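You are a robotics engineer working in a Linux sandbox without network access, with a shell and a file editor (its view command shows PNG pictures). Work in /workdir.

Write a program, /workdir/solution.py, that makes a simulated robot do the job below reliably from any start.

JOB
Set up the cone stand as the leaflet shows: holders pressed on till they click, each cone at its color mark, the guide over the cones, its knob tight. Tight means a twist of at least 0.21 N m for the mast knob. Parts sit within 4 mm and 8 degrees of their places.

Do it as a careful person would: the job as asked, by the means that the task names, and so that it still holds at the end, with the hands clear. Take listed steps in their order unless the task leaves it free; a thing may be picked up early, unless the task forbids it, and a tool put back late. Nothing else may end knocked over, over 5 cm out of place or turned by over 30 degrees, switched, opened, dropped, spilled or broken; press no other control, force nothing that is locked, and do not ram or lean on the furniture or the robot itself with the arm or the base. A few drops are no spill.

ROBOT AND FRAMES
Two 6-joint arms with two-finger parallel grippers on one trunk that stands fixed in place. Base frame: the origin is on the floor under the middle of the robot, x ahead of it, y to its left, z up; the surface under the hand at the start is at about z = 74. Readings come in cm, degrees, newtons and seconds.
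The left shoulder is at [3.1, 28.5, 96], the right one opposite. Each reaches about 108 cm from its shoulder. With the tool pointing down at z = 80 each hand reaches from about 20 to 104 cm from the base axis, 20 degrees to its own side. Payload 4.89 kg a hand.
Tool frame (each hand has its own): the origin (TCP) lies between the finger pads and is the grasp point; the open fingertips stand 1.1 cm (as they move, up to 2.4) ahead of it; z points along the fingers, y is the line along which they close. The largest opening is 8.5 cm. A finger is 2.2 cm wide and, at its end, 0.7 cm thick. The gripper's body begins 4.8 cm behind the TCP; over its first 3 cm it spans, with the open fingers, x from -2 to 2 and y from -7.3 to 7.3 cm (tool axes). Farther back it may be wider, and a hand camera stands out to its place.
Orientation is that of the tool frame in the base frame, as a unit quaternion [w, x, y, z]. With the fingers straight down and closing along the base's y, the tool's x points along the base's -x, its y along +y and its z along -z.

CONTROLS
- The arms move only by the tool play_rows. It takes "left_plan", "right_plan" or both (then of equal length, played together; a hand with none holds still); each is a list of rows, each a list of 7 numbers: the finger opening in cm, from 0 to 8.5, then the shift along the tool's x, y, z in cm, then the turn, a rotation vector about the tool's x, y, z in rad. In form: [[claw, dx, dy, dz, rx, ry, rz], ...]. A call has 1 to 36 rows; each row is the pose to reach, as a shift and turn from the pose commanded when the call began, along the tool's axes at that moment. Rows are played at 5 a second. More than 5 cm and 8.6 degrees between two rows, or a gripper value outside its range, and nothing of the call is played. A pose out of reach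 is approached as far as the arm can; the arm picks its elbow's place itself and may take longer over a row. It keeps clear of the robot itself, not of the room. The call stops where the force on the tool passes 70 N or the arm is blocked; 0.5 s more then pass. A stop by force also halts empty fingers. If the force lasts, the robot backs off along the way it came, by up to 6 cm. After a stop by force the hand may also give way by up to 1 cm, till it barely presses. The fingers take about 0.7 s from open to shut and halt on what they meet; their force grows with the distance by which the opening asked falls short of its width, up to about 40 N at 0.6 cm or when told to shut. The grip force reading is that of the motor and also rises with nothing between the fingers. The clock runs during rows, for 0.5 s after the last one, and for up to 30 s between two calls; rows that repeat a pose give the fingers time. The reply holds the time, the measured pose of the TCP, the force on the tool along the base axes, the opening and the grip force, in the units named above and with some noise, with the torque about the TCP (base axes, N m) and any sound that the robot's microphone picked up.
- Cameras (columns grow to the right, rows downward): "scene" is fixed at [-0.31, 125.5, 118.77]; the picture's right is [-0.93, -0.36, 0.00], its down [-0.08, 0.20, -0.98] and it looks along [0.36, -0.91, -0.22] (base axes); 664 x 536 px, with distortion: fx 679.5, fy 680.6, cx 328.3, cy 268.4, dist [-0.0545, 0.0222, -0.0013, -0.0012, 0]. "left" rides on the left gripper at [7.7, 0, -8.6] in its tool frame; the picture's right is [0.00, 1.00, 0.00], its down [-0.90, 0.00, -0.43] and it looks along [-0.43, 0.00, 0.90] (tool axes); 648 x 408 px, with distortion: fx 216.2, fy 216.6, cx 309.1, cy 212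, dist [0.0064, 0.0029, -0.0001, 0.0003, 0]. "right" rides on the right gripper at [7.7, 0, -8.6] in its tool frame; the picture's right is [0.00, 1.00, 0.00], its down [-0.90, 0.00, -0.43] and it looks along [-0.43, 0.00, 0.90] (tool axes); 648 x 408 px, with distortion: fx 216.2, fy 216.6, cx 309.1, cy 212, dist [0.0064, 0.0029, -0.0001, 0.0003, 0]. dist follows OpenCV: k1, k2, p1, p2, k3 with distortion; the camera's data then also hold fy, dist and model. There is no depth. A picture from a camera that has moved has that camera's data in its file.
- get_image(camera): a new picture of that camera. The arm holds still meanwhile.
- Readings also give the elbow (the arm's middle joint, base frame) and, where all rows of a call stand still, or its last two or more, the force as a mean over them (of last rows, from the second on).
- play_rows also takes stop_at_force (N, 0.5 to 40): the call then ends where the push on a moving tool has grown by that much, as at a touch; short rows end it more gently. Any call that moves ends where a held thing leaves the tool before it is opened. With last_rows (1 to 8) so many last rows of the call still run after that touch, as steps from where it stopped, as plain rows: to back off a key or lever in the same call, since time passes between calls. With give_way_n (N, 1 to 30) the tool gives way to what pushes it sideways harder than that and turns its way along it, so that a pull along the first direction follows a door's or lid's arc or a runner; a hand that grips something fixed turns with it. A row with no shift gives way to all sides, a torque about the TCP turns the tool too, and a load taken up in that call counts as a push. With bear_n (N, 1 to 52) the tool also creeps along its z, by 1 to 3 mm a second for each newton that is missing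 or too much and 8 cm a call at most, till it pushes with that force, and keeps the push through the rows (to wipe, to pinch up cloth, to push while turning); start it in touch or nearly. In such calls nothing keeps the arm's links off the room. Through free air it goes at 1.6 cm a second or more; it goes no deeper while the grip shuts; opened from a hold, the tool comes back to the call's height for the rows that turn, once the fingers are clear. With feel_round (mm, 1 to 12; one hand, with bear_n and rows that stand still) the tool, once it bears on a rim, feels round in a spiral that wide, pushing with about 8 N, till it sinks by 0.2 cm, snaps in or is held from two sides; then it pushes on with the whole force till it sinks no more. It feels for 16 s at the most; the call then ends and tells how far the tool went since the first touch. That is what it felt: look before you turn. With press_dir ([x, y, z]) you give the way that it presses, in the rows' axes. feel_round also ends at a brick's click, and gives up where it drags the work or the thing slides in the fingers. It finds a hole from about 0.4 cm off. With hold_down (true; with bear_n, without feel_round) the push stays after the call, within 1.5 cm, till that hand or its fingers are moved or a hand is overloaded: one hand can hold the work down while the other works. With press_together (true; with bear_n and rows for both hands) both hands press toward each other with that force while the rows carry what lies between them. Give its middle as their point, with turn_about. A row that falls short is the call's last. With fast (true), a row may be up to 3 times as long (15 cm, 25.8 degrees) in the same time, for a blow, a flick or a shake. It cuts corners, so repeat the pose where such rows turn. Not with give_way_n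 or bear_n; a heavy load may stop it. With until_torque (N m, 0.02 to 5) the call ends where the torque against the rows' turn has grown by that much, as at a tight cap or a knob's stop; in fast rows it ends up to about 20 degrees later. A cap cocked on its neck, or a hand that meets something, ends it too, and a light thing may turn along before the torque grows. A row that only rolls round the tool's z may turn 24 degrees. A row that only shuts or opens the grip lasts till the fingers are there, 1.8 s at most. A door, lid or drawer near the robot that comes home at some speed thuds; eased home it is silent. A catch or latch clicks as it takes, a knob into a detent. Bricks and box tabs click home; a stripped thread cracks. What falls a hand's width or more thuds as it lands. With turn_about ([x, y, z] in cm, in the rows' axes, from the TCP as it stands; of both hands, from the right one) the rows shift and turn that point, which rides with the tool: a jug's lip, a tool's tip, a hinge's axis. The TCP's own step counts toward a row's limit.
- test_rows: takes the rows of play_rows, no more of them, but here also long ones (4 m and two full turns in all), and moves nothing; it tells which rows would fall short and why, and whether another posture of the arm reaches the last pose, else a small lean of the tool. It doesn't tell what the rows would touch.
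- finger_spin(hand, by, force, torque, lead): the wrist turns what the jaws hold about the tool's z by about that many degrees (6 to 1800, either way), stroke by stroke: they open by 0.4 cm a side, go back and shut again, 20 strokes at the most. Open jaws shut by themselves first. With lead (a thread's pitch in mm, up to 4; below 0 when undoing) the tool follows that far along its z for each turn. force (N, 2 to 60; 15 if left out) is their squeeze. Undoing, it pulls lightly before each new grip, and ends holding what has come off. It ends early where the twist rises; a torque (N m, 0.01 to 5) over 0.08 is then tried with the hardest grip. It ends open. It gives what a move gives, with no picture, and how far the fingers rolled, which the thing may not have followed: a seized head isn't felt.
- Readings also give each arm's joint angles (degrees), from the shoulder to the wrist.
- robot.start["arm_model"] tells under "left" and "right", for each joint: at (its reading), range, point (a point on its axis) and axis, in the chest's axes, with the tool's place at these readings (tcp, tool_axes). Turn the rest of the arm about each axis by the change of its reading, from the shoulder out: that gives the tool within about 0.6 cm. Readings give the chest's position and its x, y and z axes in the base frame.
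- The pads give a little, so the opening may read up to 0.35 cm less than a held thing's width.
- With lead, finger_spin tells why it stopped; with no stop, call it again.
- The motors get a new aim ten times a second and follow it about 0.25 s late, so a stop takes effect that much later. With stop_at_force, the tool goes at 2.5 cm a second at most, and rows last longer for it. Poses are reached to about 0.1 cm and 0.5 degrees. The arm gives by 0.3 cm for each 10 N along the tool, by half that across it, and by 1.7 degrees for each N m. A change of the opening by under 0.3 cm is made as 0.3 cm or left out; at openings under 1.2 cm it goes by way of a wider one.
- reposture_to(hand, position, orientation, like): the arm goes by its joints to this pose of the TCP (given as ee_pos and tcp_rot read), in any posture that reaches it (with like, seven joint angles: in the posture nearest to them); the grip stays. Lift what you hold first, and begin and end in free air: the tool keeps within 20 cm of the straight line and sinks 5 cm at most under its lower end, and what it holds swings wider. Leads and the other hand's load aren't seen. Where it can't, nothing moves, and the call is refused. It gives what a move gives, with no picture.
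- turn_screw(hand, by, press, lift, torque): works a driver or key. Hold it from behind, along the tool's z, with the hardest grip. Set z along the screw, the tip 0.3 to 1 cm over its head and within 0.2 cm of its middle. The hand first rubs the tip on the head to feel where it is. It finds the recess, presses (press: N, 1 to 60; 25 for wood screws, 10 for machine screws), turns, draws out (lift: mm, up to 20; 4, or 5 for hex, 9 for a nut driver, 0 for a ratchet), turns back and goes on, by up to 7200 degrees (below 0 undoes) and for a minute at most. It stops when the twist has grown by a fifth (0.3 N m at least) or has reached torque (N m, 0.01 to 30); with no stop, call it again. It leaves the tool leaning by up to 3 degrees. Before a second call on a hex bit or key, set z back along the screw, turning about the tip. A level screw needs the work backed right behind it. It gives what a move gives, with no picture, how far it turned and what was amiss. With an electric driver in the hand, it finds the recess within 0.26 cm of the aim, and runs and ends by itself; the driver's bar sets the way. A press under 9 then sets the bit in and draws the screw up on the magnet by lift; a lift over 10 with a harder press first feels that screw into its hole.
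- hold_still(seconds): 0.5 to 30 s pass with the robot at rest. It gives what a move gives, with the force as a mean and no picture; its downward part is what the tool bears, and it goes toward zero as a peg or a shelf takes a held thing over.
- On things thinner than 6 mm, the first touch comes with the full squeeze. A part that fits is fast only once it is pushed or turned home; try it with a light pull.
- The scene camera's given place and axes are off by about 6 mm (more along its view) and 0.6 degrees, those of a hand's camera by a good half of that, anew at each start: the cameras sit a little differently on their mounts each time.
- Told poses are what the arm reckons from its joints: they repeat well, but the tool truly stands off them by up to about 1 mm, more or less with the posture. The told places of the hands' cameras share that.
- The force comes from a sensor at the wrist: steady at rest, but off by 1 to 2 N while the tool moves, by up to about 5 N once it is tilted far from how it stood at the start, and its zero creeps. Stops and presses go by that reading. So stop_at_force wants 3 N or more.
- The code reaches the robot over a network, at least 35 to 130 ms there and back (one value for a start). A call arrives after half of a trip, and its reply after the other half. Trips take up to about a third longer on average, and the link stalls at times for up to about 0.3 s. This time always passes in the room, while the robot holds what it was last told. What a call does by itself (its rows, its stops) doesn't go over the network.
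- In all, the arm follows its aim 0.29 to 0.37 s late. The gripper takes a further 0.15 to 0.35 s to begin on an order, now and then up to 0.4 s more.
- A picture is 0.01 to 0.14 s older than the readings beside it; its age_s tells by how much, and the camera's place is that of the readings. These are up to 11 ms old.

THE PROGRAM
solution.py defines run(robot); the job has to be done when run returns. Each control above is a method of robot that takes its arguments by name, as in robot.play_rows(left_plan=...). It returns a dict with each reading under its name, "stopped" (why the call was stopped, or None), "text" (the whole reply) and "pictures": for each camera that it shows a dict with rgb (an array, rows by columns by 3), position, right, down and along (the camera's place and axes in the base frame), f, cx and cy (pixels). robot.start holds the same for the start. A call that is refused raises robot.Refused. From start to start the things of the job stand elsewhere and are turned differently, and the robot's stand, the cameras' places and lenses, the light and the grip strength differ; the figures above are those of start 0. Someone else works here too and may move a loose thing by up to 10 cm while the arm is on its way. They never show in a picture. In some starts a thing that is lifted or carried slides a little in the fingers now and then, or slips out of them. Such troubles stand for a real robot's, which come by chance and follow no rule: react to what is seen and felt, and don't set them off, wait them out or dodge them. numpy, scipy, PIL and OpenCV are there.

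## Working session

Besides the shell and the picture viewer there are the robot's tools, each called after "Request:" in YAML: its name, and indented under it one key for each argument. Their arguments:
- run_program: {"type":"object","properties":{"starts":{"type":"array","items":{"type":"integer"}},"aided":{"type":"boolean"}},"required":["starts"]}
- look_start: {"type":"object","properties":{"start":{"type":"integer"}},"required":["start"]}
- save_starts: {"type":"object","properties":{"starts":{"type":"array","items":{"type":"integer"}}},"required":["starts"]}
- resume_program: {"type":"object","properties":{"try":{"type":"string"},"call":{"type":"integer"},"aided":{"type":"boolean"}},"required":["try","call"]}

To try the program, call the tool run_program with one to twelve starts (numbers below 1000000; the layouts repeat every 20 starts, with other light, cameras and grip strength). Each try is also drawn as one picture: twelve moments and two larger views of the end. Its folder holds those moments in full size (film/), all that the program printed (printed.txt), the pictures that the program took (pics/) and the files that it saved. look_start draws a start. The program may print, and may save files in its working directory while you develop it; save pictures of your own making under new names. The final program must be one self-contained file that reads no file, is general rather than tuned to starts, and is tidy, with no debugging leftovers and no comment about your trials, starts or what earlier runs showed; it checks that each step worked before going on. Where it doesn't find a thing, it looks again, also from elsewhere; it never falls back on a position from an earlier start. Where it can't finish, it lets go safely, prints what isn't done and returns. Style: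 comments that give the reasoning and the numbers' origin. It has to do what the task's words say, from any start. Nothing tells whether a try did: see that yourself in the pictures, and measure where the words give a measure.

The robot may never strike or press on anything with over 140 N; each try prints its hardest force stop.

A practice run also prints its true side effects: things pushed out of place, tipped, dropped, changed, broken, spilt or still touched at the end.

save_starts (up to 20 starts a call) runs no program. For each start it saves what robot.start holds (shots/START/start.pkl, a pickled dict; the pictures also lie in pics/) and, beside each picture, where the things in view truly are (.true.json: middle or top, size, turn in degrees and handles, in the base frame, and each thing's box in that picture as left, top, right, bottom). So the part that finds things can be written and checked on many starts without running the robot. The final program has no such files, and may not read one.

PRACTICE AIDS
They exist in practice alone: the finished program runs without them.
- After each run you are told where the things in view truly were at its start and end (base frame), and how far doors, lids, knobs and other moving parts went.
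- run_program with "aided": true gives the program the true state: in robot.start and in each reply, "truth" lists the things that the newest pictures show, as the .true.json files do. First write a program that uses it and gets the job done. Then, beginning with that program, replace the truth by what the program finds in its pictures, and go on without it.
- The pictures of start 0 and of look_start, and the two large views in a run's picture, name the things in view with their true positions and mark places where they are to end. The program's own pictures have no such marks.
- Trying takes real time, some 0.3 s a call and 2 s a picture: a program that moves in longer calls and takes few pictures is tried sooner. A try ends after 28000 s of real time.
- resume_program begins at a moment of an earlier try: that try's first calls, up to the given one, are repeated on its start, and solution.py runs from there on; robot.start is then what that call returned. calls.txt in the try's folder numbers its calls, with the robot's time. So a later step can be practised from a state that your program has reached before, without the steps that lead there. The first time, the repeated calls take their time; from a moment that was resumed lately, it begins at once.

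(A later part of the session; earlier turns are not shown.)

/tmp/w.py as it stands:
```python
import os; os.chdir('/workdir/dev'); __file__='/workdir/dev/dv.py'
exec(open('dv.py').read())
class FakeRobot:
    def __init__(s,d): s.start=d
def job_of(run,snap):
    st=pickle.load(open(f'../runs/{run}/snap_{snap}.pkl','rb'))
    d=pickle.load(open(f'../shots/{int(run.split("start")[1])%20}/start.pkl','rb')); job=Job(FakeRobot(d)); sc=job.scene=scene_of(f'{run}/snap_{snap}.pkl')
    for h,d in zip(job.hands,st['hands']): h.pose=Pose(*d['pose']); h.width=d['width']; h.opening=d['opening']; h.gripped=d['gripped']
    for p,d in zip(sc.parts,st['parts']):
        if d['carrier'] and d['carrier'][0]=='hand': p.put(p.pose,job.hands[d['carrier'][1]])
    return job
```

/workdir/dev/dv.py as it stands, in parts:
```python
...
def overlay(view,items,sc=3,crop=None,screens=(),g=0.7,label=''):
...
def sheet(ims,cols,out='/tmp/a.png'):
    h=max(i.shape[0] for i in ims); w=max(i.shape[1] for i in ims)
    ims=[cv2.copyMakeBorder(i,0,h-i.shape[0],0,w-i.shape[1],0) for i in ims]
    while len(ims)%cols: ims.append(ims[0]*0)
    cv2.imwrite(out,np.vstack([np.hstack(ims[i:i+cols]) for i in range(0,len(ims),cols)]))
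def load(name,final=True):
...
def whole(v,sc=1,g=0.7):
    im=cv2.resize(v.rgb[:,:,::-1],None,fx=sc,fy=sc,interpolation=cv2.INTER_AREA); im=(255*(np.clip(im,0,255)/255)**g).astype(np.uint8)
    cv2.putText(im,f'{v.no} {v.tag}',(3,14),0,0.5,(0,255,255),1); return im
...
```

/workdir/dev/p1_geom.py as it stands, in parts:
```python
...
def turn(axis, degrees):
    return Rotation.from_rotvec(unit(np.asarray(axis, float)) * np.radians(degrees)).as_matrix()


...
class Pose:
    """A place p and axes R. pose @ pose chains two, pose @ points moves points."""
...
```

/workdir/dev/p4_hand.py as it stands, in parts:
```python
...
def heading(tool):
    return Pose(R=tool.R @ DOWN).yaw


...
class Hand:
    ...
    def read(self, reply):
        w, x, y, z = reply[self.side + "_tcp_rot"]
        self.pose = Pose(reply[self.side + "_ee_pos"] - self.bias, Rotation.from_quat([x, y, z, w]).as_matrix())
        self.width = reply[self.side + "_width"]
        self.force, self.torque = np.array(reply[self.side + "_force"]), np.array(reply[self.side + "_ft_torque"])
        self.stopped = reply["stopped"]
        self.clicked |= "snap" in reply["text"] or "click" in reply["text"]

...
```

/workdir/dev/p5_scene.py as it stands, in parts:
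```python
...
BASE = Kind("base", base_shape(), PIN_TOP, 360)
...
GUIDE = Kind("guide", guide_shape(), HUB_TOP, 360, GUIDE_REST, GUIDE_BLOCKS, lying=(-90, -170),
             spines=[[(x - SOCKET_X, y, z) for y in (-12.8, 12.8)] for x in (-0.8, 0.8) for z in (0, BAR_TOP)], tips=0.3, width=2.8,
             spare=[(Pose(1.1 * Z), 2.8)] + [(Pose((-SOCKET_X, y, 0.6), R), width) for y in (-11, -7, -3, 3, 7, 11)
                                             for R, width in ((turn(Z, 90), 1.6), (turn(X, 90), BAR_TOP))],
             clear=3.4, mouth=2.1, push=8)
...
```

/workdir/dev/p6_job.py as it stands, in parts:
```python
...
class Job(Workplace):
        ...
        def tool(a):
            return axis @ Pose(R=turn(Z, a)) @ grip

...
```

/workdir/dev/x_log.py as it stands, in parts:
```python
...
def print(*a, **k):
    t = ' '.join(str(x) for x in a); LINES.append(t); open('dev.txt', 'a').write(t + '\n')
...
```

Request:
run_program:
  starts: [26,27,28,29,30,31,32,33,34,35,37,39]
  aided: true

```text
start 26: the program ran to its end; ended at 913 s after 543 calls; force stops 0; side effects: none; picture: runs/036_start26/film.png
truly, at the start (base frame, cm): cone stand base middle [78.1, -4.0, 78.7], turned -90.0 degrees; thread cone middle [75.4, 34.6, 80.6], turned 147.0 degrees; thread cone middle [56.8, 14.9, 80.6], turned -26.0 degrees; thread cone middle [78.9, 15.9, 80.6], turned -177.0 degrees; thread cone middle [66.4, 34.9, 80.6], turned 158.0 degrees; lower mast middle [82.0, -26.0, 81.9], turned -90.0 degrees; mast rod middle [82.0, -34.0, 82.7], turned -90.0 degrees; thread guide middle [62.5, -4.0, 77.0], turned -90.0 degrees; cone holder middle [65.0, -30.6, 77.1], turned 4.0 degrees; cone holder middle [63.7, -47.4, 76.8], turned 168.0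 degrees; cone holder middle [74.0, -31.0, 77.1], turned 86.0 degrees; cone holder middle [74.2, -45.2, 77.1], turned 97.0 degrees; mast knob middle [67.8, -22.8, 75.8], turned -53.0 degrees; cone stand board middle [71.5, -4.0, 75.6], turned -90.0 degrees
truly, at the end (base frame, cm): cone stand base middle [78.1, -4.0, 78.7], turned -90.0 degrees; thread cone middle [76.3, 7.2, 82.7], turned 146.0 degrees; thread cone middle [76.3, -0.3, 82.7], turned -56.0 degrees; thread cone middle [76.3, -7.8, 82.7], turned 137.0 degrees; thread cone middle [76.2, -15.2, 82.7], turned 113.0 degrees; lower mast middle [82.5, -4.0, 83.5], turned -90.0 degrees; mast rod middle [82.1, -4.0, 95.3], turned -90.0 degrees; thread guide middle [79.0, -4.0, 100.7], turned -91.0 degrees; cone holder middle [76.2, -0.2, 78.7], turned 17.0 degrees; cone holder middle [76.2, -15.2, 78.7], turned 123.0 degrees; cone holder middle [76.3, 7.3, 78.7], turned 56.0 degrees; cone holder middle [76.3, -7.7, 78.7], turned 68.0 degrees; mast knob middle [81.8, -4.0, 102.8], turned -63.0 degrees
pecks 0 0 0 0 0 0 0 0 0 1 2 3 4 0 0 0 
The stand is set up. cpu 302

start 27: the program ran to its end; ended at 439 s after 261 calls; force stops 0; side effects: none; picture: runs/036_start27/film.png
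truly, at the start (base frame, cm): cone stand base middle [78.5, 11.3, 78.7], turned -90.0 degrees; thread cone middle [75.9, 43.7, 80.6], turned -14.0 degrees; thread cone middle [67.5, 35.5, 80.6], turned -101.0 degrees; thread cone middle [78.0, 34.0, 80.6], turned -36.0 degrees; thread cone middle [67.5, 50.2, 80.6], turned 101.0 degrees; lower mast middle [82.4, -10.7, 81.9], turned -90.0 degrees; mast rod middle [82.4, -18.7, 82.7], turned -90.0 degrees; thread guide middle [63.0, 11.4, 77.0], turned -90.0 degrees; cone holder middle [68.6, -13.3, 77.1], turned 72.0 degrees; cone holder middle [66.5, -31.8, 76.9], turned -18.0 degrees; cone holder middle [76.7, -9.5, 77.1], turned -121.0 degrees; cone holder middle [76.6, -26.5, 77.1], turned 11.0 degrees; mast knob middle [57.0, -6.1, 75.8], turned 71.0 degrees; cone stand board middle [72.0, 11.3, 75.6], turned -90.0 degrees; cone stand leaflet middle [103.5, 15.6, 87.3], turned -79.0 degrees
truly, at the end (base frame, cm): cone stand base middle [78.6, 11.3, 78.7], turned -90.0 degrees; thread cone middle [75.9, 43.7, 80.6], turned -14.0 degrees; thread cone middle [67.5, 35.5, 80.6], turned -101.0 degrees; thread cone middle [78.0, 34.0, 80.6], turned -36.0 degrees; thread cone middle [67.5, 50.2, 80.6], turned 101.0 degrees; lower mast middle [82.4, -10.7, 81.9], turned -90.0 degrees; mast rod middle [82.4, -18.7, 82.7], turned -90.0 degrees; thread guide middle [63.0, 11.4, 77.0], turned -90.0 degrees; cone holder middle [76.8, 15.1, 78.7], turned 56.0 degrees; cone holder middle [66.5, -31.8, 76.9], turned -18.0 degrees; cone holder middle [76.7, 22.6, 78.8], turned -146.0 degrees; cone holder middle [76.7, 7.6, 78.7], turned 37.0 degrees; mast knob middle [57.0, -6.1, 75.8], turned 71.0 degrees
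pecks 0 0 0 
holder: stopped in row 12 (right hand): the arm was blocked (forearm on s | holder: stopped in row 10 (right hand): the arm was blocked (forearm on s x2 | holder: stopped in row 10 (right hand): the arm was blocked. | holder: stopped in row 9 (right hand): the arm was blocked. | holder: stopped in row 10 (right hand): the arm was blocked. | holder: stopped in row 10 (right hand): the arm was blocked (forearm on s | holder: stopped in row 10 (right hand): the arm was blocked. x2 | holder: stopped in row 9 (right hand): the arm was blocked. | Stopping: the holder couldn't be fitted. | Not in place: guide, cone, cone, cone, cone, mast, rod, holder, knob cpu 268

start 28: the program ran to its end; ended at 147 s after 90 calls; force stops 0; side effects: none; picture: runs/036_start28/film.png
truly, at the start (base frame, cm): cone stand base middle [63.4, 3.7, 78.7], turned -91.0 degrees; thread cone middle [63.3, 41.6, 80.6], turned 68.0 degrees; thread cone middle [51.0, 30.0, 80.6], turned -94.0 degrees; thread cone middle [59.2, 29.8, 80.6], turned -86.0 degrees; thread cone middle [49.0, 40.1, 80.6], turned 114.0 degrees; lower mast middle [67.0, -18.4, 81.9], turned -91.0 degrees; mast rod middle [66.9, -26.4, 82.7], turned -91.0 degrees; thread guide middle [47.8, 3.9, 77.0], turned -91.0 degrees; cone holder middle [43.8, -22.6, 77.1], turned -1.0 degrees; cone holder middle [46.4, -31.6, 77.1], turned 89.0 degrees; cone holder middle [60.5, -21.4, 77.1], turned -74.0 degrees; cone holder middle [63.1, -33.5, 77.1], turned -133.0 degrees; mast knob middle [49.0, -16.6, 75.8], turned 40.0 degrees; cone stand board middle [56.8, 3.7, 75.6], turned -91.0 degrees; cone stand leaflet middle [90.4, -1.4, 87.3], turned -94.0 degrees
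truly, at the end (base frame, cm): cone stand base middle [63.4, 3.7, 78.7], turned -91.0 degrees; thread cone middle [63.3, 41.6, 80.6], turned 68.0 degrees; thread cone middle [51.0, 30.0, 80.6], turned -94.0 degrees; thread cone middle [59.2, 29.8, 80.6], turned -86.0 degrees; thread cone middle [49.0, 40.1, 80.6], turned 114.0 degrees; lower mast middle [67.0, -18.4, 81.9], turned -91.0 degrees; mast rod middle [66.9, -26.4, 82.7], turned -91.0 degrees; thread guide middle [47.8, 3.9, 77.0], turned -91.0 degrees; cone holder middle [43.8, -22.6, 77.1], turned -1.0 degrees; cone holder middle [46.4, -31.6, 77.1], turned 89.0 degrees; cone holder middle [60.5, -21.4, 77.1], turned -74.0 degrees; cone holder middle [63.1, -33.5, 77.1], turned -133.0 degrees; mast knob middle [49.0, -16.6, 75.8], turned 40.0 degrees
pecks 
Stopping: the base and the guide weren't both found. | Not in place: guide, cone, cone, cone, cone, mast, rod, holder, holder, holder, holder, kn cpu 19

start 29: the program ran to its end; ended at 981 s after 572 calls; force stops 0; side effects: none; picture: runs/036_start29/film.png
truly, at the start (base frame, cm): cone stand base middle [72.5, -1.6, 78.7], turned -91.0 degrees; thread cone middle [75.5, 30.2, 80.6], turned 176.0 degrees; thread cone middle [52.3, 21.4, 80.6], turned -43.0 degrees; thread cone middle [73.6, 18.7, 80.6], turned 91.0 degrees; thread cone middle [64.6, 36.7, 80.6], turned -81.0 degrees; lower mast middle [76.0, -23.7, 81.9], turned -91.0 degrees; mast rod middle [75.9, -31.7, 82.7], turned -91.0 degrees; thread guide middle [56.9, -1.3, 77.0], turned -91.0 degrees; cone holder middle [55.4, -28.3, 77.1], turned 89.0 degrees; cone holder middle [52.4, -36.0, 77.1], turned 168.0 degrees; cone holder middle [62.0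, -33.4, 77.1], turned -102.0 degrees; cone holder middle [72.8, -42.5, 77.1], turned 23.0 degrees; mast knob middle [60.3, -22.1, 75.8], turned 16.0 degrees; cone stand board middle [65.9, -1.5, 75.6], turned -91.0 degrees
truly, at the end (base frame, cm): cone stand base middle [72.5, -1.6, 78.7], turned -91.0 degrees; thread cone middle [70.8, 9.7, 82.7], turned 177.0 degrees; thread cone middle [70.7, 2.2, 82.7], turned 2.0 degrees; thread cone middle [70.6, -5.3, 82.7], turned 137.0 degrees; thread cone middle [70.5, -12.9, 82.7], turned -51.0 degrees; lower mast middle [76.9, -1.7, 83.5], turned -91.0 degrees; mast rod middle [76.5, -1.7, 95.3], turned -91.0 degrees; thread guide middle [73.4, -1.6, 100.7], turned -92.0 degrees; cone holder middle [70.9, 9.7, 78.7], turned 89.0 degrees; cone holder middle [70.6, -5.3, 78.7], turned -161.0 degrees; cone holder middle [70.7, 2.2, 78.7], turned -74.0 degrees; cone holder middle [70.5, -12.8, 78.7], turned 68.0 degrees; mast knob middle [76.2, -1.7, 102.8], turned 1.0 degrees
pecks 0 0 0 0 0 0 0 0 0 0 0 0 
knob: it lies otherwise than it seemed from afar. | The stand is set up. cpu 224

start 30: the program ran to its end; ended at 885 s after 512 calls; force stops 0; side effects: none; picture: runs/036_start30/film.png
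truly, at the start (base frame, cm): cone stand base middle [77.7, -0.1, 78.7], turned -90.0 degrees; thread cone middle [74.7, 34.3, 80.6], turned -144.0 degrees; thread cone middle [61.0, 21.0, 80.6], turned -131.0 degrees; thread cone middle [71.1, 25.0, 80.6], turned 3.0 degrees; thread cone middle [62.8, 35.7, 80.6], turned 58.0 degrees; lower mast middle [81.8, -22.0, 81.9], turned -90.0 degrees; mast rod middle [81.9, -30.0, 82.7], turned -90.0 degrees; thread guide middle [62.1, -0.2, 77.0], turned -90.0 degrees; cone holder middle [58.1, -26.3, 77.1], turned 8.0 degrees; cone holder middle [61.8, -37.5, 77.1], turned -169.0 degrees; cone holder middle [73.6, -29.9, 77.1], turned 47.0 degrees; cone holder middle [76.8, -41.0, 77.1], turned 170.0 degrees; mast knob middle [66.8, -21.5, 75.8], turned -91.0 degrees; cone stand board middle [71.1, -0.1, 75.6], turned -90.0 degrees
truly, at the end (base frame, cm): cone stand base middle [77.7, -0.1, 78.7], turned -90.0 degrees; thread cone middle [75.7, 11.1, 82.7], turned -144.0 degrees; thread cone middle [75.8, 3.7, 82.7], turned -176.0 degrees; thread cone middle [75.8, -3.9, 82.7], turned -42.0 degrees; thread cone middle [76.0, -11.2, 82.7], turned 13.0 degrees; lower mast middle [82.1, -0.1, 83.5], turned -90.0 degrees; mast rod middle [81.7, -0.1, 95.3], turned -90.0 degrees; thread guide middle [78.6, -0.1, 100.7], turned -90.0 degrees; cone holder middle [75.8, 3.6, 78.7], turned -23.0 degrees; cone holder middle [75.9, -3.8, 78.7], turned 160.0 degrees; cone holder middle [75.8, 11.2, 78.7], turned 45.0 degrees; cone holder middle [76.0, -11.3, 78.7], turned 126.0 degrees; mast knob middle [81.4, -0.1, 102.8], turned -74.0 degrees
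pecks 0 0 0 0 0 0 0 0 0 0 0 0 
The stand is set up. cpu 135

start 31: the program ran to its end; ended at 584 s after 342 calls; force stops 0; side effects: stand holder on the floor; picture: runs/036_start31/film.png
truly, at the start (base frame, cm): cone stand base middle [72.9, 5.4, 78.7], turned -90.0 degrees; thread cone middle [71.3, 46.3, 80.6], turned 179.0 degrees; thread cone middle [57.5, 26.4, 80.6], turned -36.0 degrees; thread cone middle [71.1, 29.6, 80.6], turned -104.0 degrees; thread cone middle [61.1, 38.3, 80.6], turned -120.0 degrees; lower mast middle [77.1, -16.6, 81.9], turned -90.0 degrees; mast rod middle [77.1, -24.6, 82.7], turned -90.0 degrees; thread guide middle [57.4, 5.3, 77.0], turned -90.0 degrees; cone holder middle [52.0, -14.9, 77.1], turned -73.0 degrees; cone holder middle [52.1, -28.4, 77.1], turned -130.0 degrees; cone holder middle [61.4, -19.9, 77.1], turned 100.0 degrees; cone holder middle [64.2, -35.5, 77.1], turned -101.0 degrees; mast knob middle [59.0, -13.2, 75.8], turned 90.0 degrees; cone stand board middle [66.4, 5.3, 75.6], turned -90.0 degrees; cone stand leaflet middle [96.0, 20.0, 87.3], turned -85.0 degrees
truly, at the end (base frame, cm): cone stand base middle [72.9, 5.4, 78.7], turned -90.0 degrees; thread cone middle [71.3, 46.3, 80.6], turned 179.0 degrees; thread cone middle [57.5, 26.4, 80.6], turned -36.0 degrees; thread cone middle [71.1, 29.6, 80.6], turned -104.0 degrees; thread cone middle [61.1, 38.3, 80.6], turned -120.0 degrees; lower mast middle [77.1, -16.6, 81.9], turned -90.0 degrees; mast rod middle [77.1, -24.6, 82.7], turned -90.0 degrees; thread guide middle [57.4, 5.3, 77.0], turned -90.0 degrees; cone holder middle [39.2, -37.2, 1.8], turned -140.0 degrees; cone holder middle [71.1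, 9.2, 78.8], turned -177.0 degrees; cone holder middle [71.1, 16.6, 78.8], turned 100.0 degrees; cone holder middle [71.2, 1.6, 78.7], turned -134.0 degrees; mast knob middle [59.0, -13.2, 75.8], turned 90.0 degrees
pecks 0 0 0 
holder: stopped in row 7 (left hand): the held thing left the tool. | holder: it was gone when the hand got there. | holder: it isn't where it was. | holder: stopped in row 5 (right hand): the arm was blocked. x4 | holder: stopped in row 6 (right hand): the arm was blocked (forearm on so x2 | holder: stopped in row 5 (right hand): the arm was blocked. | holder: stopped in row 5 (right hand): the arm was blocked (forearm on so | Stopping: the holder couldn't be fitted. | Not in place: guide, cone, cone, cone, cone, mast, rod, holder, knob cpu 331

start 32: the program ran to its end; ended at 888 s after 507 calls; force stops 0; side effects: none; picture: runs/036_start32/film.png
truly, at the start (base frame, cm): cone stand base middle [63.1, 11.0, 78.7], turned -90.0 degrees; thread cone middle [63.8, 43.6, 80.6], turned -33.0 degrees; thread cone middle [49.8, 33.5, 80.6], turned -30.0 degrees; thread cone middle [61.6, 32.8, 80.6], turned 54.0 degrees; thread cone middle [52.2, 51.6, 80.6], turned -80.0 degrees; lower mast middle [67.0, -11.0, 81.9], turned -90.0 degrees; mast rod middle [67.0, -19.0, 82.7], turned -90.0 degrees; thread guide middle [47.5, 11.0, 77.0], turned -90.0 degrees; cone holder middle [43.1, -19.8, 77.1], turned -161.0 degrees; cone holder middle [48.5, -30.5, 77.1], turned 76.0 degrees; cone holder middle [58.8, -13.3, 77.1], turned 153.0 degrees; cone holder middle [62.2, -28.0, 77.1], turned 93.0 degrees; mast knob middle [43.8, -6.5, 75.8], turned -133.0 degrees; cone stand board middle [56.5, 11.0, 75.6],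 turned -90.0 degrees; cone stand leaflet middle [89.8, 1.7, 87.3], turned -85.0 degrees; yellow t-shirt middle [90.9, 61.5, 77.6], its own corners (two of the hem, then the upper outer ends) [[90.5, 69.4, 74.5], [91.3, 62.2, 74.5], [81.1, 56.6, 74.5], [98.6, 67.0, 74.5]], the middle of its top edge [88.6, 53.1, 74.9], 21% lying open
truly, at the end (base frame, cm): cone stand base middle [63.0, 11.0, 78.7], turned -90.0 degrees; thread cone middle [61.3, 22.2, 82.7], turned -33.0 degrees; thread cone middle [61.3, 14.8, 82.7], turned 16.0 degrees; thread cone middle [61.3, 7.2, 82.7], turned 99.0 degrees; thread cone middle [61.2, -0.2, 82.7], turned -125.0 degrees; lower mast middle [67.5, 11.0, 83.5], turned -90.0 degrees; mast rod middle [67.1, 10.9, 95.3], turned -90.0 degrees; thread guide middle [64.0, 10.9, 100.7], turned -91.0 degrees; cone holder middle [61.2, 14.7, 78.7], turned -131.0 degrees; cone holder middle [61.2, -0.2, 78.7], turned 43.0 degrees; cone holder middle [61.2, 22.2, 78.7], turned 123.0 degrees; cone holder middle [61.2, 7.2, 78.7], turned 63.0 degrees; mast knob middle [66.7, 10.9, 102.8], turned -149.0 degrees
pecks 0 0 0 0 0 0 0 0 0 0 0 0 
The stand is set up. cpu 133

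start 33: the program ran to its end; ended at 915 s after 551 calls; force stops 0; side effects: none; picture: runs/036_start33/film.png
truly, at the start (base frame, cm): cone stand base middle [72.7, 9.6, 78.7], turned -90.0 degrees; thread cone middle [70.2, 45.4, 80.6], turned -176.0 degrees; thread cone middle [56.9, 36.4, 80.6], turned -92.0 degrees; thread cone middle [69.0, 32.6, 80.6], turned -170.0 degrees; thread cone middle [59.7, 46.3, 80.6], turned -24.0 degrees; lower mast middle [76.8, -12.3, 81.9], turned -90.0 degrees; mast rod middle [76.8, -20.3, 82.7], turned -90.0 degrees; thread guide middle [57.2, 9.5, 77.0], turned -90.0 degrees; cone holder middle [52.6, -14.2, 77.1], turned -64.0 degrees; cone holder middle [54.4, -27.6, 77.1], turned 57.0 degrees; cone holder middle [64.9, -12.6, 77.1], turned -96.0 degrees; cone holder middle [69.7, -30.0, 77.1], turned 103.0 degrees; mast knob middle [58.8, -9.0, 75.8], turned 90.0 degrees; cone stand board middle [66.2, 9.6, 75.6], turned -90.0 degrees
truly, at the end (base frame, cm): cone stand base middle [72.7, 9.6, 78.7], turned -90.0 degrees; thread cone middle [70.8, 20.8, 82.7], turned 180.0 degrees; thread cone middle [70.8, 13.4, 82.7], turned -137.0 degrees; thread cone middle [70.8, 5.8, 82.7], turned 146.0 degrees; thread cone middle [71.0, -1.6, 82.7], turned -54.0 degrees; lower mast middle [77.1, 9.6, 83.5], turned -90.0 degrees; mast rod middle [76.7, 9.6, 95.3], turned -90.0 degrees; thread guide middle [73.6, 9.6, 100.7], turned -90.0 degrees; cone holder middle [70.9, 13.4, 78.7], turned -96.0 degrees; cone holder middle [70.9, -1.6, 78.7], turned 27.0 degrees; cone holder middle [70.8, 20.9, 78.7], turned -97.0 degrees; cone holder middle [70.9, 5.9, 78.7], turned 76.0 degrees;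 mast knob middle [76.4, 9.6, 102.8], turned 75.0 degrees
pecks 0 0 0 0 0 0 0 0 0 0 1 0 0 
cone: stopped in row 5 (left hand): the held thing left the tool. | The stand is set up. cpu 148

start 34: the program ran to its end; ended at 827 s after 499 calls; force stops 0; side effects: none; picture: runs/036_start34/film.png
truly, at the start (base frame, cm): cone stand base middle [62.8, -6.4, 78.7], turned -90.0 degrees; thread cone middle [63.8, 27.6, 80.6], turned 15.0 degrees; thread cone middle [43.6, 21.7, 80.6], turned 28.0 degrees; thread cone middle [59.2, 16.5, 80.6], turned -170.0 degrees; thread cone middle [54.4, 25.6, 80.6], turned -68.0 degrees; lower mast middle [66.9, -28.4, 81.9], turned -90.0 degrees; mast rod middle [66.9, -36.4, 82.7], turned -90.0 degrees; thread guide middle [47.3, -6.5, 77.0], turned -90.0 degrees; cone holder middle [42.0, -33.4, 77.1], turned 97.0 degrees; cone holder middle [43.3, -44.6, 77.1], turned -32.0 degrees; cone holder middle [53.5, -35.4, 77.1], turned 118.0 degrees; cone holder middle [62.7, -43.9, 77.1], turned -35.0 degrees; mast knob middle [41.8, -26.4, 75.8], turned 174.0 degrees; cone stand board middle [56.3, -6.5, 75.6], turned -90.0 degrees; cone stand leaflet middle [86.2, -11.9, 87.3], turned -87.0 degrees
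truly, at the end (base frame, cm): cone stand base middle [62.8, -6.4, 78.7], turned -90.0 degrees; thread cone middle [61.0, 4.8, 82.7], turned 15.0 degrees; thread cone middle [61.0, -2.7, 82.7], turned -2.0 degrees; thread cone middle [60.9, -10.2, 82.7], turned 160.0 degrees; thread cone middle [61.0, -17.7, 82.7], turned -39.0 degrees; lower mast middle [67.2, -6.4, 83.5], turned -90.0 degrees; mast rod middle [66.8, -6.4, 95.3], turned -90.0 degrees; thread guide middle [63.7, -6.4, 100.7], turned -91.0 degrees; cone holder middle [61.0, -2.7, 78.7], turned 52.0 degrees; cone holder middle [61.0, -17.7, 78.7], turned -64.0 degrees; cone holder middle [61.0, 4.8, 78.7], turned 118.0 degrees; cone holder middle [61.0, -10.2, 78.7], turned -95.0 degrees; mast knob middle [66.5, -6.4, 102.8], turned 160.0 degrees
pecks 0 0 0 0 0 0 0 0 0 0 0 0 
The stand is set up. cpu 133

start 35: the program ran to its end; ended at 1118 s after 620 calls; force stops 0; side effects: none; picture: runs/036_start35/film.png
truly, at the start (base frame, cm): cone stand base middle [78.0, 6.0, 78.7], turned -90.0 degrees; thread cone middle [77.6, 46.5, 80.6], turned 52.0 degrees; thread cone middle [60.7, 30.4, 80.6], turned -168.0 degrees; thread cone middle [72.9, 28.1, 80.6], turned -176.0 degrees; thread cone middle [65.1, 46.9, 80.6], turned 71.0 degrees; lower mast middle [82.0, -16.0, 81.9], turned -90.0 degrees; mast rod middle [82.0, -24.0, 82.7], turned -90.0 degrees; thread guide middle [62.5, 6.0, 77.0], turned -90.0 degrees; cone holder middle [66.4, -20.8, 77.1], turned 72.0 degrees; cone holder middle [59.2, -34.8, 77.1], turned -101.0 degrees; cone holder middle [75.2, -21.6, 77.1], turned -152.0 degrees; cone holder middle [75.6, -31.5, 77.1], turned -50.0 degrees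; mast knob middle [69.4, -13.0, 75.8], turned -19.0 degrees; cone stand board middle [71.5, 6.0, 75.6], turned -90.0 degrees
truly, at the end (base frame, cm): cone stand base middle [78.0, 6.0, 78.7], turned -90.0 degrees; thread cone middle [76.1, 17.3, 82.7], turned 52.0 degrees; thread cone middle [76.2, 9.7, 82.7], turned 162.0 degrees; thread cone middle [76.3, 2.2, 82.7], turned -131.0 degrees; thread cone middle [76.2, -5.2, 82.7], turned 26.0 degrees; lower mast middle [82.5, 6.0, 83.5], turned -90.0 degrees; mast rod middle [82.1, 6.0, 95.3], turned -90.0 degrees; thread guide middle [78.9, 6.1, 100.7], turned -91.0 degrees; cone holder middle [76.2, 9.8, 78.7], turned 87.0 degrees; cone holder middle [76.2, -5.2, 78.7], turned -133.0 degrees; cone holder middle [76.2, 17.3, 78.7], turned -119.0 degrees; cone holder middle [76.2, 2.3, 78.7], turned -20.0 degrees; mast knob middle [81.7, 6.0, 102.8], turned -33.0 degrees
pecks 0 0 0 0 0 0 0 0 0 0 0 0 
knob: stopped in row 7 (left hand): the held thing left the tool. | knob: it was gone when the hand got there. | The stand is set up. cpu 172

start 37: the program ran to its end; ended at 869 s after 513 calls; force stops 0; side effects: none; picture: runs/036_start37/film.png
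truly, at the start (base frame, cm): cone stand base middle [68.4, 11.0, 78.7], turned -90.0 degrees; thread cone middle [70.4, 48.8, 80.6], turned 25.0 degrees; thread cone middle [50.9, 34.7, 80.6], turned -105.0 degrees; thread cone middle [69.6, 37.9, 80.6], turned -59.0 degrees; thread cone middle [54.3, 48.0, 80.6], turned -76.0 degrees; lower mast middle [72.5, -11.0, 81.9], turned -90.0 degrees; mast rod middle [72.5, -19.0, 82.7], turned -90.0 degrees; thread guide middle [52.8, 10.9, 77.0], turned -90.0 degrees; cone holder middle [48.9, -15.3, 77.1], turned -11.0 degrees; cone holder middle [47.4, -30.2, 77.1], turned 177.0 degrees; cone holder middle [62.6, -12.8, 77.1], turned -167.0 degrees; cone holder middle [64.4, -29.5, 77.1], turned 178.0 degrees; mast knob middle [54.4, -7.6, 75.8], turned 90.0 degrees; cone stand board middle [61.8, 11.0, 75.6], turned -90.0 degrees; cone stand leaflet middle [90.9, 0.5, 87.3], turned -90.0 degrees
truly, at the end (base frame, cm): cone stand base middle [68.4, 11.0, 78.7], turned -90.0 degrees; thread cone middle [66.5, 22.2, 82.7], turned 25.0 degrees; thread cone middle [66.6, 14.7, 82.7], turned -151.0 degrees; thread cone middle [66.6, 7.2, 82.7], turned -89.0 degrees; thread cone middle [66.7, -0.2, 82.7], turned -106.0 degrees; lower mast middle [72.8, 11.0, 83.5], turned -90.0 degrees; mast rod middle [72.4, 11.0, 95.3], turned -90.0 degrees; thread guide middle [69.3, 11.0, 100.7], turned -91.0 degrees; cone holder middle [66.5, 14.7, 78.7], turned -40.0 degrees; cone holder middle [66.6, -0.2, 78.7], turned -167.0 degrees; cone holder middle [66.5, 22.2, 78.7], turned -168.0 degrees; cone holder middle [66.6, 7.2, 78.7], turned -167.0 degrees; mast knob middle [72.1, 11.0, 102.8], turned 77.0 degrees
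pecks 0 0 0 0 0 0 0 0 0 0 0 0 
The stand is set up. cpu 132

start 39: the program ran to its end; ended at 890 s after 515 calls; force stops 0; side effects: none; picture: runs/036_start39/film.png
truly, at the start (base frame, cm): cone stand base middle [77.6, -0.4, 78.7], turned -90.0 degrees; thread cone middle [76.9, 39.7, 80.6], turned 163.0 degrees; thread cone middle [61.9, 17.8, 80.6], turned -149.0 degrees; thread cone middle [76.8, 20.4, 80.6], turned -17.0 degrees; thread cone middle [68.8, 29.6, 80.6], turned -4.0 degrees; lower mast middle [81.6, -22.4, 81.9], turned -90.0 degrees; mast rod middle [81.6, -30.4, 82.7], turned -90.0 degrees; thread guide middle [62.1, -0.4, 77.0], turned -90.0 degrees; cone holder middle [58.0, -25.8, 77.1], turned -31.0 degrees; cone holder middle [65.1, -41.5, 77.1], turned -151.0 degrees; cone holder middle [70.6, -27.4, 77.1], turned 90.0 degrees; cone holder middle [78.1, -37.6, 77.1], turned 161.0 degrees; mast knob middle [69.0, -20.8, 75.8], turned 42.0 degrees; cone stand board middle [71.1, -0.4, 75.6], turned -90.0 degrees
truly, at the end (base frame, cm): cone stand base middle [77.6, -0.4, 78.7], turned -90.0 degrees; thread cone middle [75.8, 10.8, 82.7], turned 163.0 degrees; thread cone middle [75.8, 3.3, 82.7], turned -103.0 degrees; thread cone middle [75.8, -4.1, 82.7], turned 28.0 degrees; thread cone middle [75.9, -11.6, 82.7], turned 11.0 degrees; lower mast middle [82.0, -0.4, 83.5], turned -90.0 degrees; mast rod middle [81.6, -0.4, 95.3], turned -90.0 degrees; thread guide middle [78.5, -0.4, 100.7], turned -91.0 degrees; cone holder middle [75.8, 3.3, 78.7], turned -1.0 degrees; cone holder middle [75.8, -11.6, 78.7], turned -105.0 degrees; cone holder middle [75.7, 10.9, 78.7], turned 90.0 degrees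; cone holder middle [75.8, -4.1, 78.7], turned 101.0 degrees; mast knob middle [81.3, -0.5, 102.8], turned 41.0 degrees
pecks 0 0 0 0 0 0 0 0 0 0 1 0 0 
The stand is set up. cpu 137
```

```bash
cd /workdir/runs; echo ---27; grep -v "measure\|   grip\|   press\|   peck\|HEARD\|SNAP\|   ends\|truth" 036_start27/dev.txt | tail -n +18 | cut -c1-200 | head -34; echo ---28; cut -c1-200 036_start28/dev.txt | head -30
```

```text
---27
   stock holder 0 0.78 [ 76.553 -26.517  74.956] 0 0 [0.35 0.86 0.83 0.78 0.43 0.34 0.35] 19
   stock knob 0 0.84 [57.033 -6.101 74.941] 0 0 [0.34 0.48 0.45 0.4  0.84 0.4  0.4  0.47] 19
   stock holder 3 0.65 [ 66.422 -31.004  74.881] -90 20 [0.35 0.86 0.83 0.78 0.43 0.34 0.35 0.38 0.36 0.45 0.41 0.39 0.42 0.36 0.36 0.51 0.34 0.4  0.45 0.36 0.48 0.65 0.35 0.37] 19
   take_stock ['cone', 'cone', 'cone'] True 227 s
MOUNT holder [76.668 -9.545 74.951]
   track holder 0.88 [76.733 -9.491 74.953] 0.1 0.0 20
   plan 1.37 False
   pick holder left heading 30 lean 10 tool tilt 10
   track holder 0.87 [76.713 -9.49  74.939] 0.1 0.0 20
   track holder 0.84 [76.713 -9.516 74.933] 0.1 0.0 22
MOUNT holder [ 68.566 -13.375  74.958]
   track holder 0.9 [ 68.591 -13.338  74.958] 0.2 0.0 26
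   plan 0.78 False
   pick holder left heading 0 lean 0 tool tilt 0
   track holder 0.86 [ 68.581 -13.353  74.954] 0.2 0.0 26
   track holder 0.77 [ 68.601 -13.383  74.951] 0.2 0.0 28
MOUNT holder [ 76.553 -26.517  74.956]
   track holder 0.86 [ 76.607 -26.453  74.957] 0.1 0.0 32
   plan 0.62 False
   pick holder right heading 0 lean 0 tool tilt 0
   track holder 0.85 [ 76.632 -26.466  74.967] 0.2 0.0 32
   track holder 0.78 [ 76.663 -26.453  74.962] 0.2 0.0 34
MOUNT holder [ 66.422 -31.004  74.881]
Trouble with the holder: stopped in row 12 (right hand): the arm was blocked (forearm on something outside).
Trouble with the holder: stopped in row 10 (right hand): the arm was blocked (forearm on something outside).
Trouble with the holder: stopped in row 10 (right hand): the arm was blocked (forearm on something outside).
Trouble with the holder: stopped in row 10 (right hand): the arm was blocked.
Trouble with the holder: stopped in row 9 (right hand): the arm was blocked.
Trouble with the holder: stopped in row 10 (right hand): the arm was blocked.
Trouble with the holder: stopped in row 10 (right hand): the arm was blocked (forearm on something outside).
Trouble with the holder: stopped in row 10 (right hand): the arm was blocked.
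Trouble with the holder: stopped in row 10 (right hand): the arm was blocked.
Trouble with the holder: stopped in row 9 (right hand): the arm was blocked.
Stopping: the holder couldn't be fitted.
---28
   stock base 0 0.71 [60.647  3.506 74.88 ] -1 0 [0.71 0.5  0.48 0.39 0.41] 2
   truth base off [-2.8 -0.2 -0. ] tilt 0 at [63.4, 3.7, 78.7]
   stock guide 0 0.83 [49.846  3.664 75.886] -1 0 [0.83 0.44 0.4  0.43 0.48] 2
   ends guide 0.19 2
   truth guide off [ 2.  -0.2 -0. ] tilt 0 at [47.8, 3.9, 77.0]
   take_stock ['base', 'guide'] True 3 s
   left [0.093 0.533 0.005] [-0.418 -0.077 -0.02 ] [array([61.473,  3.507, 74.833]), array([50.575,  3.677, 75.935])] [0.87 0.4  0.84 0.47 0.87 0.79 0.36 0.94 0.58 0.83]
   stock base 0 0.72 [60.609  3.49  74.878] -1 0 [0.72 0.55 0.5  0.39 0.36] 8
   truth base off [-2.8 -0.2 -0. ] tilt 0 at [63.4, 3.7, 78.7]
   stock guide 0 0.83 [49.824  3.651 75.884] -1 0 [0.83 0.46 0.44 0.47 0.44] 8
   ends guide 0.23 8
   truth guide off [ 2.  -0.2 -0. ] tilt 0 at [47.8, 3.9, 77.0]
   take_stock ['base', 'guide'] True 2 s
   left [0.067 0.499 0.015] [-0.346  0.021 -0.258] [array([61.439,  3.527, 74.772]), array([50.533,  3.661, 75.899])] [0.89 0.31 0.85 0.43 0.85 0.79 0.28 0.95 0.57 0.81]
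   stock base 0 0.72 [60.576  3.551 74.875] -1 0 [0.72 0.49 0.47 0.42] 14
   truth base off [-2.8 -0.1 -0. ] tilt 0 at [63.4, 3.7, 78.7]
   stock guide 0 0.8 [49.834  3.719 75.879] -1 0 [0.8  0.47 0.43] 14
   ends guide 0.25 14
   truth guide off [ 2.  -0.2 -0. ] tilt 0 at [47.8, 3.9, 77.0]
   take_stock ['base', 'guide'] True 3 s
   left [0.034 0.56  0.022] [-0.279  0.064 -0.21 ] [array([61.444,  3.517, 74.827]), array([50.553,  3.638, 75.965])] [0.87 0.33 0.85 0.41 0.86 0.77 0.36 0.93 0.57 0.81]
   stock base 0 0.7 [60.596  3.509 74.873] -1 0 [0.7  0.49 0.49 0.4 ] 20
   truth base off [-2.8 -0.2 -0. ] tilt 0 at [63.4, 3.7, 78.7]
   stock guide 0 0.82 [49.832  3.702 75.878] -1 0 [0.82 0.47 0.43 0.38 0.43] 20
   ends guide 0.27 20
   truth guide off [ 2.  -0.2 -0. ] tilt 0 at [47.8, 3.9, 77.0]
   take_stock ['base', 'guide'] True 3 s
   left [-0.015  0.546 -0.059] [-0.215  0.013 -0.145] [array([61.369,  3.452, 74.826]), array([50.459,  3.598, 75.964])] [0.85 0.21 0.83 0.39 0.87 0.77 0.16 0.94 0.56 0.79]
Stopping: the base and the guide weren't both found.
SNAP free_hands  call 85 cpu 19
```

```bash
cd /workdir/runs; echo ---31; awk '/MOUNT/{n++} n>=4' 036_start31/dev.txt | grep -v "measure\|   grip\|   press\|   peck\|HEARD\|   ends\|track \(knob\|cone\|mast\|rod\|guide\|base\)" | cut -c1-200 | head -40
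```

```text
---31
MOUNT holder [ 59.336 -26.638  74.955]
   track holder 0.91 [ 59.325 -26.626  74.955] 1.6 0.0 46
   plan 0.5 False
   pick holder right heading 2 lean 0 tool tilt 0
   track holder 0.8 [ 59.357 -26.652  74.939] 1.6 0.0 46
   track holder 0.78 [ 59.38  -26.663  74.928] 1.6 0.0 48
SNAP mount holder call 213 cpu 314
MOUNT holder [ 64.217 -35.42   74.923]
   track holder 0.87 [ 64.239 -35.418  74.924] 1.5 0.0 52
   plan 0.34 False
   pick holder right heading 2 lean 0 tool tilt 0
   track holder 0.81 [ 64.247 -35.443  74.934] 1.5 0.0 52
   track holder 0.76 [ 64.275 -35.454  74.931] 1.5 0.0 54
SNAP mount holder call 241 cpu 316
MOUNT holder [ 43.476 -46.317  76.315]
   track holder 0.18 [ 43.447 -46.238  75.988] -0.6 98.2 60
Trouble with the holder: it isn't where it was.
SNAP free_hands  call 253 cpu 320
Trouble with the holder: stopped in row 5 (right hand): the arm was blocked.
SNAP free_hands  call 261 cpu 321
Trouble with the holder: stopped in row 5 (right hand): the arm was blocked.
SNAP free_hands  call 272 cpu 322
Trouble with the holder: stopped in row 5 (right hand): the arm was blocked.
SNAP free_hands  call 283 cpu 324
Trouble with the holder: stopped in row 5 (right hand): the arm was blocked.
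SNAP free_hands  call 294 cpu 326
Trouble with the holder: stopped in row 6 (right hand): the arm was blocked (forearm on something outside).
SNAP free_hands  call 305 cpu 327
Trouble with the holder: stopped in row 6 (right hand): the arm was blocked (forearm on something outside).
SNAP free_hands  call 316 cpu 328
Trouble with the holder: stopped in row 5 (right hand): the arm was blocked.
SNAP free_hands  call 327 cpu 330
Trouble with the holder: stopped in row 5 (right hand): the arm was blocked (forearm on something outside).
Stopping: the holder couldn't be fitted.
SNAP free_hands  call 338 cpu 331
Not in place: guide, cone, cone, cone, cone, mast, rod, holder, knob
```

```bash
cd /workdir/runs; awk '/MOUNT/{n++} n>=1&&n<4' 036_start31/dev.txt | grep -v "measure\|   press\|   peck\|HEARD\|   ends\|track \(knob\|cone\|mast\|rod\|guide\|base\)" | cut -c1-200 | head -40; sed -n '253,262p' 036_start31/calls.txt | cut -c1-250; grep -n "blocked" 036_start27/calls.txt | head -3 | cut -c1-400; ls 036_start27 036_start27/film | head -40
```

```text
MOUNT holder [ 61.36  -19.855  74.937]
   track holder 0.9 [ 61.407 -19.863  74.939] 1.6 0.0 20
   plan 0.53 False
   pick holder left heading 2 lean 0 tool tilt 0
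   track holder 0.86 [ 61.42  -19.87   74.923] 1.6 0.0 20
   track holder 0.8 [ 61.44  -19.858  74.906] 1.6 0.0 22
   grip holder 0 0.72 pad [-0.001  0.006  0.009] foot [-0.001  0.018  0.009] rot [-0.304 -0.015 -0.007] w 3.19 24
   grip holder 0.1 0.79 pad [-0.115  0.013  0.158] foot [-0.039  0.026  0.158] rot [-0.313  1.826 -0.003] w 3.19 24
SNAP mount holder call 96 cpu 91
MOUNT holder [ 51.918 -14.812  74.948]
   track holder 0.91 [ 51.955 -14.833  74.948] 1.5 0.0 26
   plan 0.45 False
   pick holder left heading 2 lean 0 tool tilt 0
   track holder 0.85 [ 51.951 -14.845  74.924] 1.5 0.0 26
   track holder 0.7 [ 51.944 -14.853  74.918] 1.5 0.0 28
Trouble with the holder: stopped in row 7 (left hand): the held thing left the tool.
SNAP free_hands  call 115 cpu 94
   take_stock ['holder'] False 68 s
   unfound holder [([52.1, -28.4, 77.1], 0), ([71.1, 16.6, 78.7], 0), ([64.2, -35.5, 77.1], 0), ([39.2, -37.2, 1.8], 105)]
   track holder 0.72 [ 64.171 -35.413  74.932] 1.5 0.0 39
   track holder 0.8 [ 52.025 -28.311  74.934] 1.5 0.0 39
   stock holder 3 0.68 [ 43.476 -46.317  76.315] -1 104 [0.44 0.45 0.49 0.38 0.42 0.37 0.46 0.66 0.63 0.68 0.58 0.61 0.4  0.39 0.34 0.42] 39
   truth holder off [ -6.4 -17.9  -1.3] tilt 0 at [52.1, -28.4, 77.1]
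   take_stock ['holder'] True 129 s
SNAP mount holder call 160 cpu 300
MOUNT holder [ 52.025 -28.311  74.934]
   track holder 0.9 [ 52.1   -28.317  74.934] 1.5 0.0 40
   plan 0.5 False
   pick holder right heading 2 lean 0 tool tilt 0
   track holder 0.53 [ 52.101 -28.317  74.924] 1.6 0.0 40
Trouble with the holder: it was gone when the hand got there.
SNAP free_hands  call 167 cpu 303
   track holder 0.84 [ 64.217 -35.42   74.923] 1.5 0.0 45
   stock holder 0 0.87 [ 59.336 -26.638  74.955] 2 0 [0.87] 45
   truth holder off [0.  0.1 0.1] tilt 0 at [59.3, -26.7, 77.1]
   take_stock ['holder'] True 6 s
SNAP mount holder call 184 cpu 311
253 467.2 s get_image
254 470.9 s play_rows
255 472.4 s play_rows
256 477.8 s play_rows
257 479.3 s play_rows
258 480.3 s play_rows
259 480.4 s get_image
260 481.5 s play_rows
261 483.0 s play_rows
262 484.5 s play_rows
036_start27:
calls.txt
dev.txt
film
film.png
log.pkl
pics
printed.txt
snap_129.pkl
snap_160.pkl
snap_166.pkl
snap_173.pkl
snap_180.pkl
snap_191.pkl
snap_202.pkl
snap_213.pkl
snap_224.pkl
snap_235.pkl
snap_246.pkl
snap_257.pkl
snap_66.pkl
snap_97.pkl
solution.py

036_start27/film:
00_0s.png
01_28s.png
02_45s.png
03_70s.png
04_86s.png
05_140s.png
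06_165s.png
07_208s.png
08_245s.png
09_306s.png
10_360s.png
11_439s.png
```

```bash
cd /workdir/dev; cat > /tmp/v1.py <<'E'
exec(open('/tmp/w.py').read())
V=load('036_start28')
ims=[]
for i in (3,4,6):
    v=V[i]; print(v.tag,v.age,heading(v.tool),v.tool.p,v.tool.tilt)
    ims.append(overlay(v,[(BASE.shape,Pose((61.47,3.507,74.83),turn(Z,-1))),(GUIDE.shape,Pose((50.575,3.677,75.935),turn(Z,-1)))],1,label=str(i)))
ims.append(whole(V[2]))
sheet(ims,2)
E
python3 /tmp/v1.py
```

```text
look_from<calibrate_camera 0.118 0.12139646029956537 [55.29  3.69 93.89] 159.96146291172784
look_from<calibrate_camera 0.094 80.10652150250277 [53.29  3.69 93.94] 179.81300044171277
look_from<calibrate_camera 0.091 -80.27440937190009 [53.24  3.69 93.93] 179.7430318147961
```

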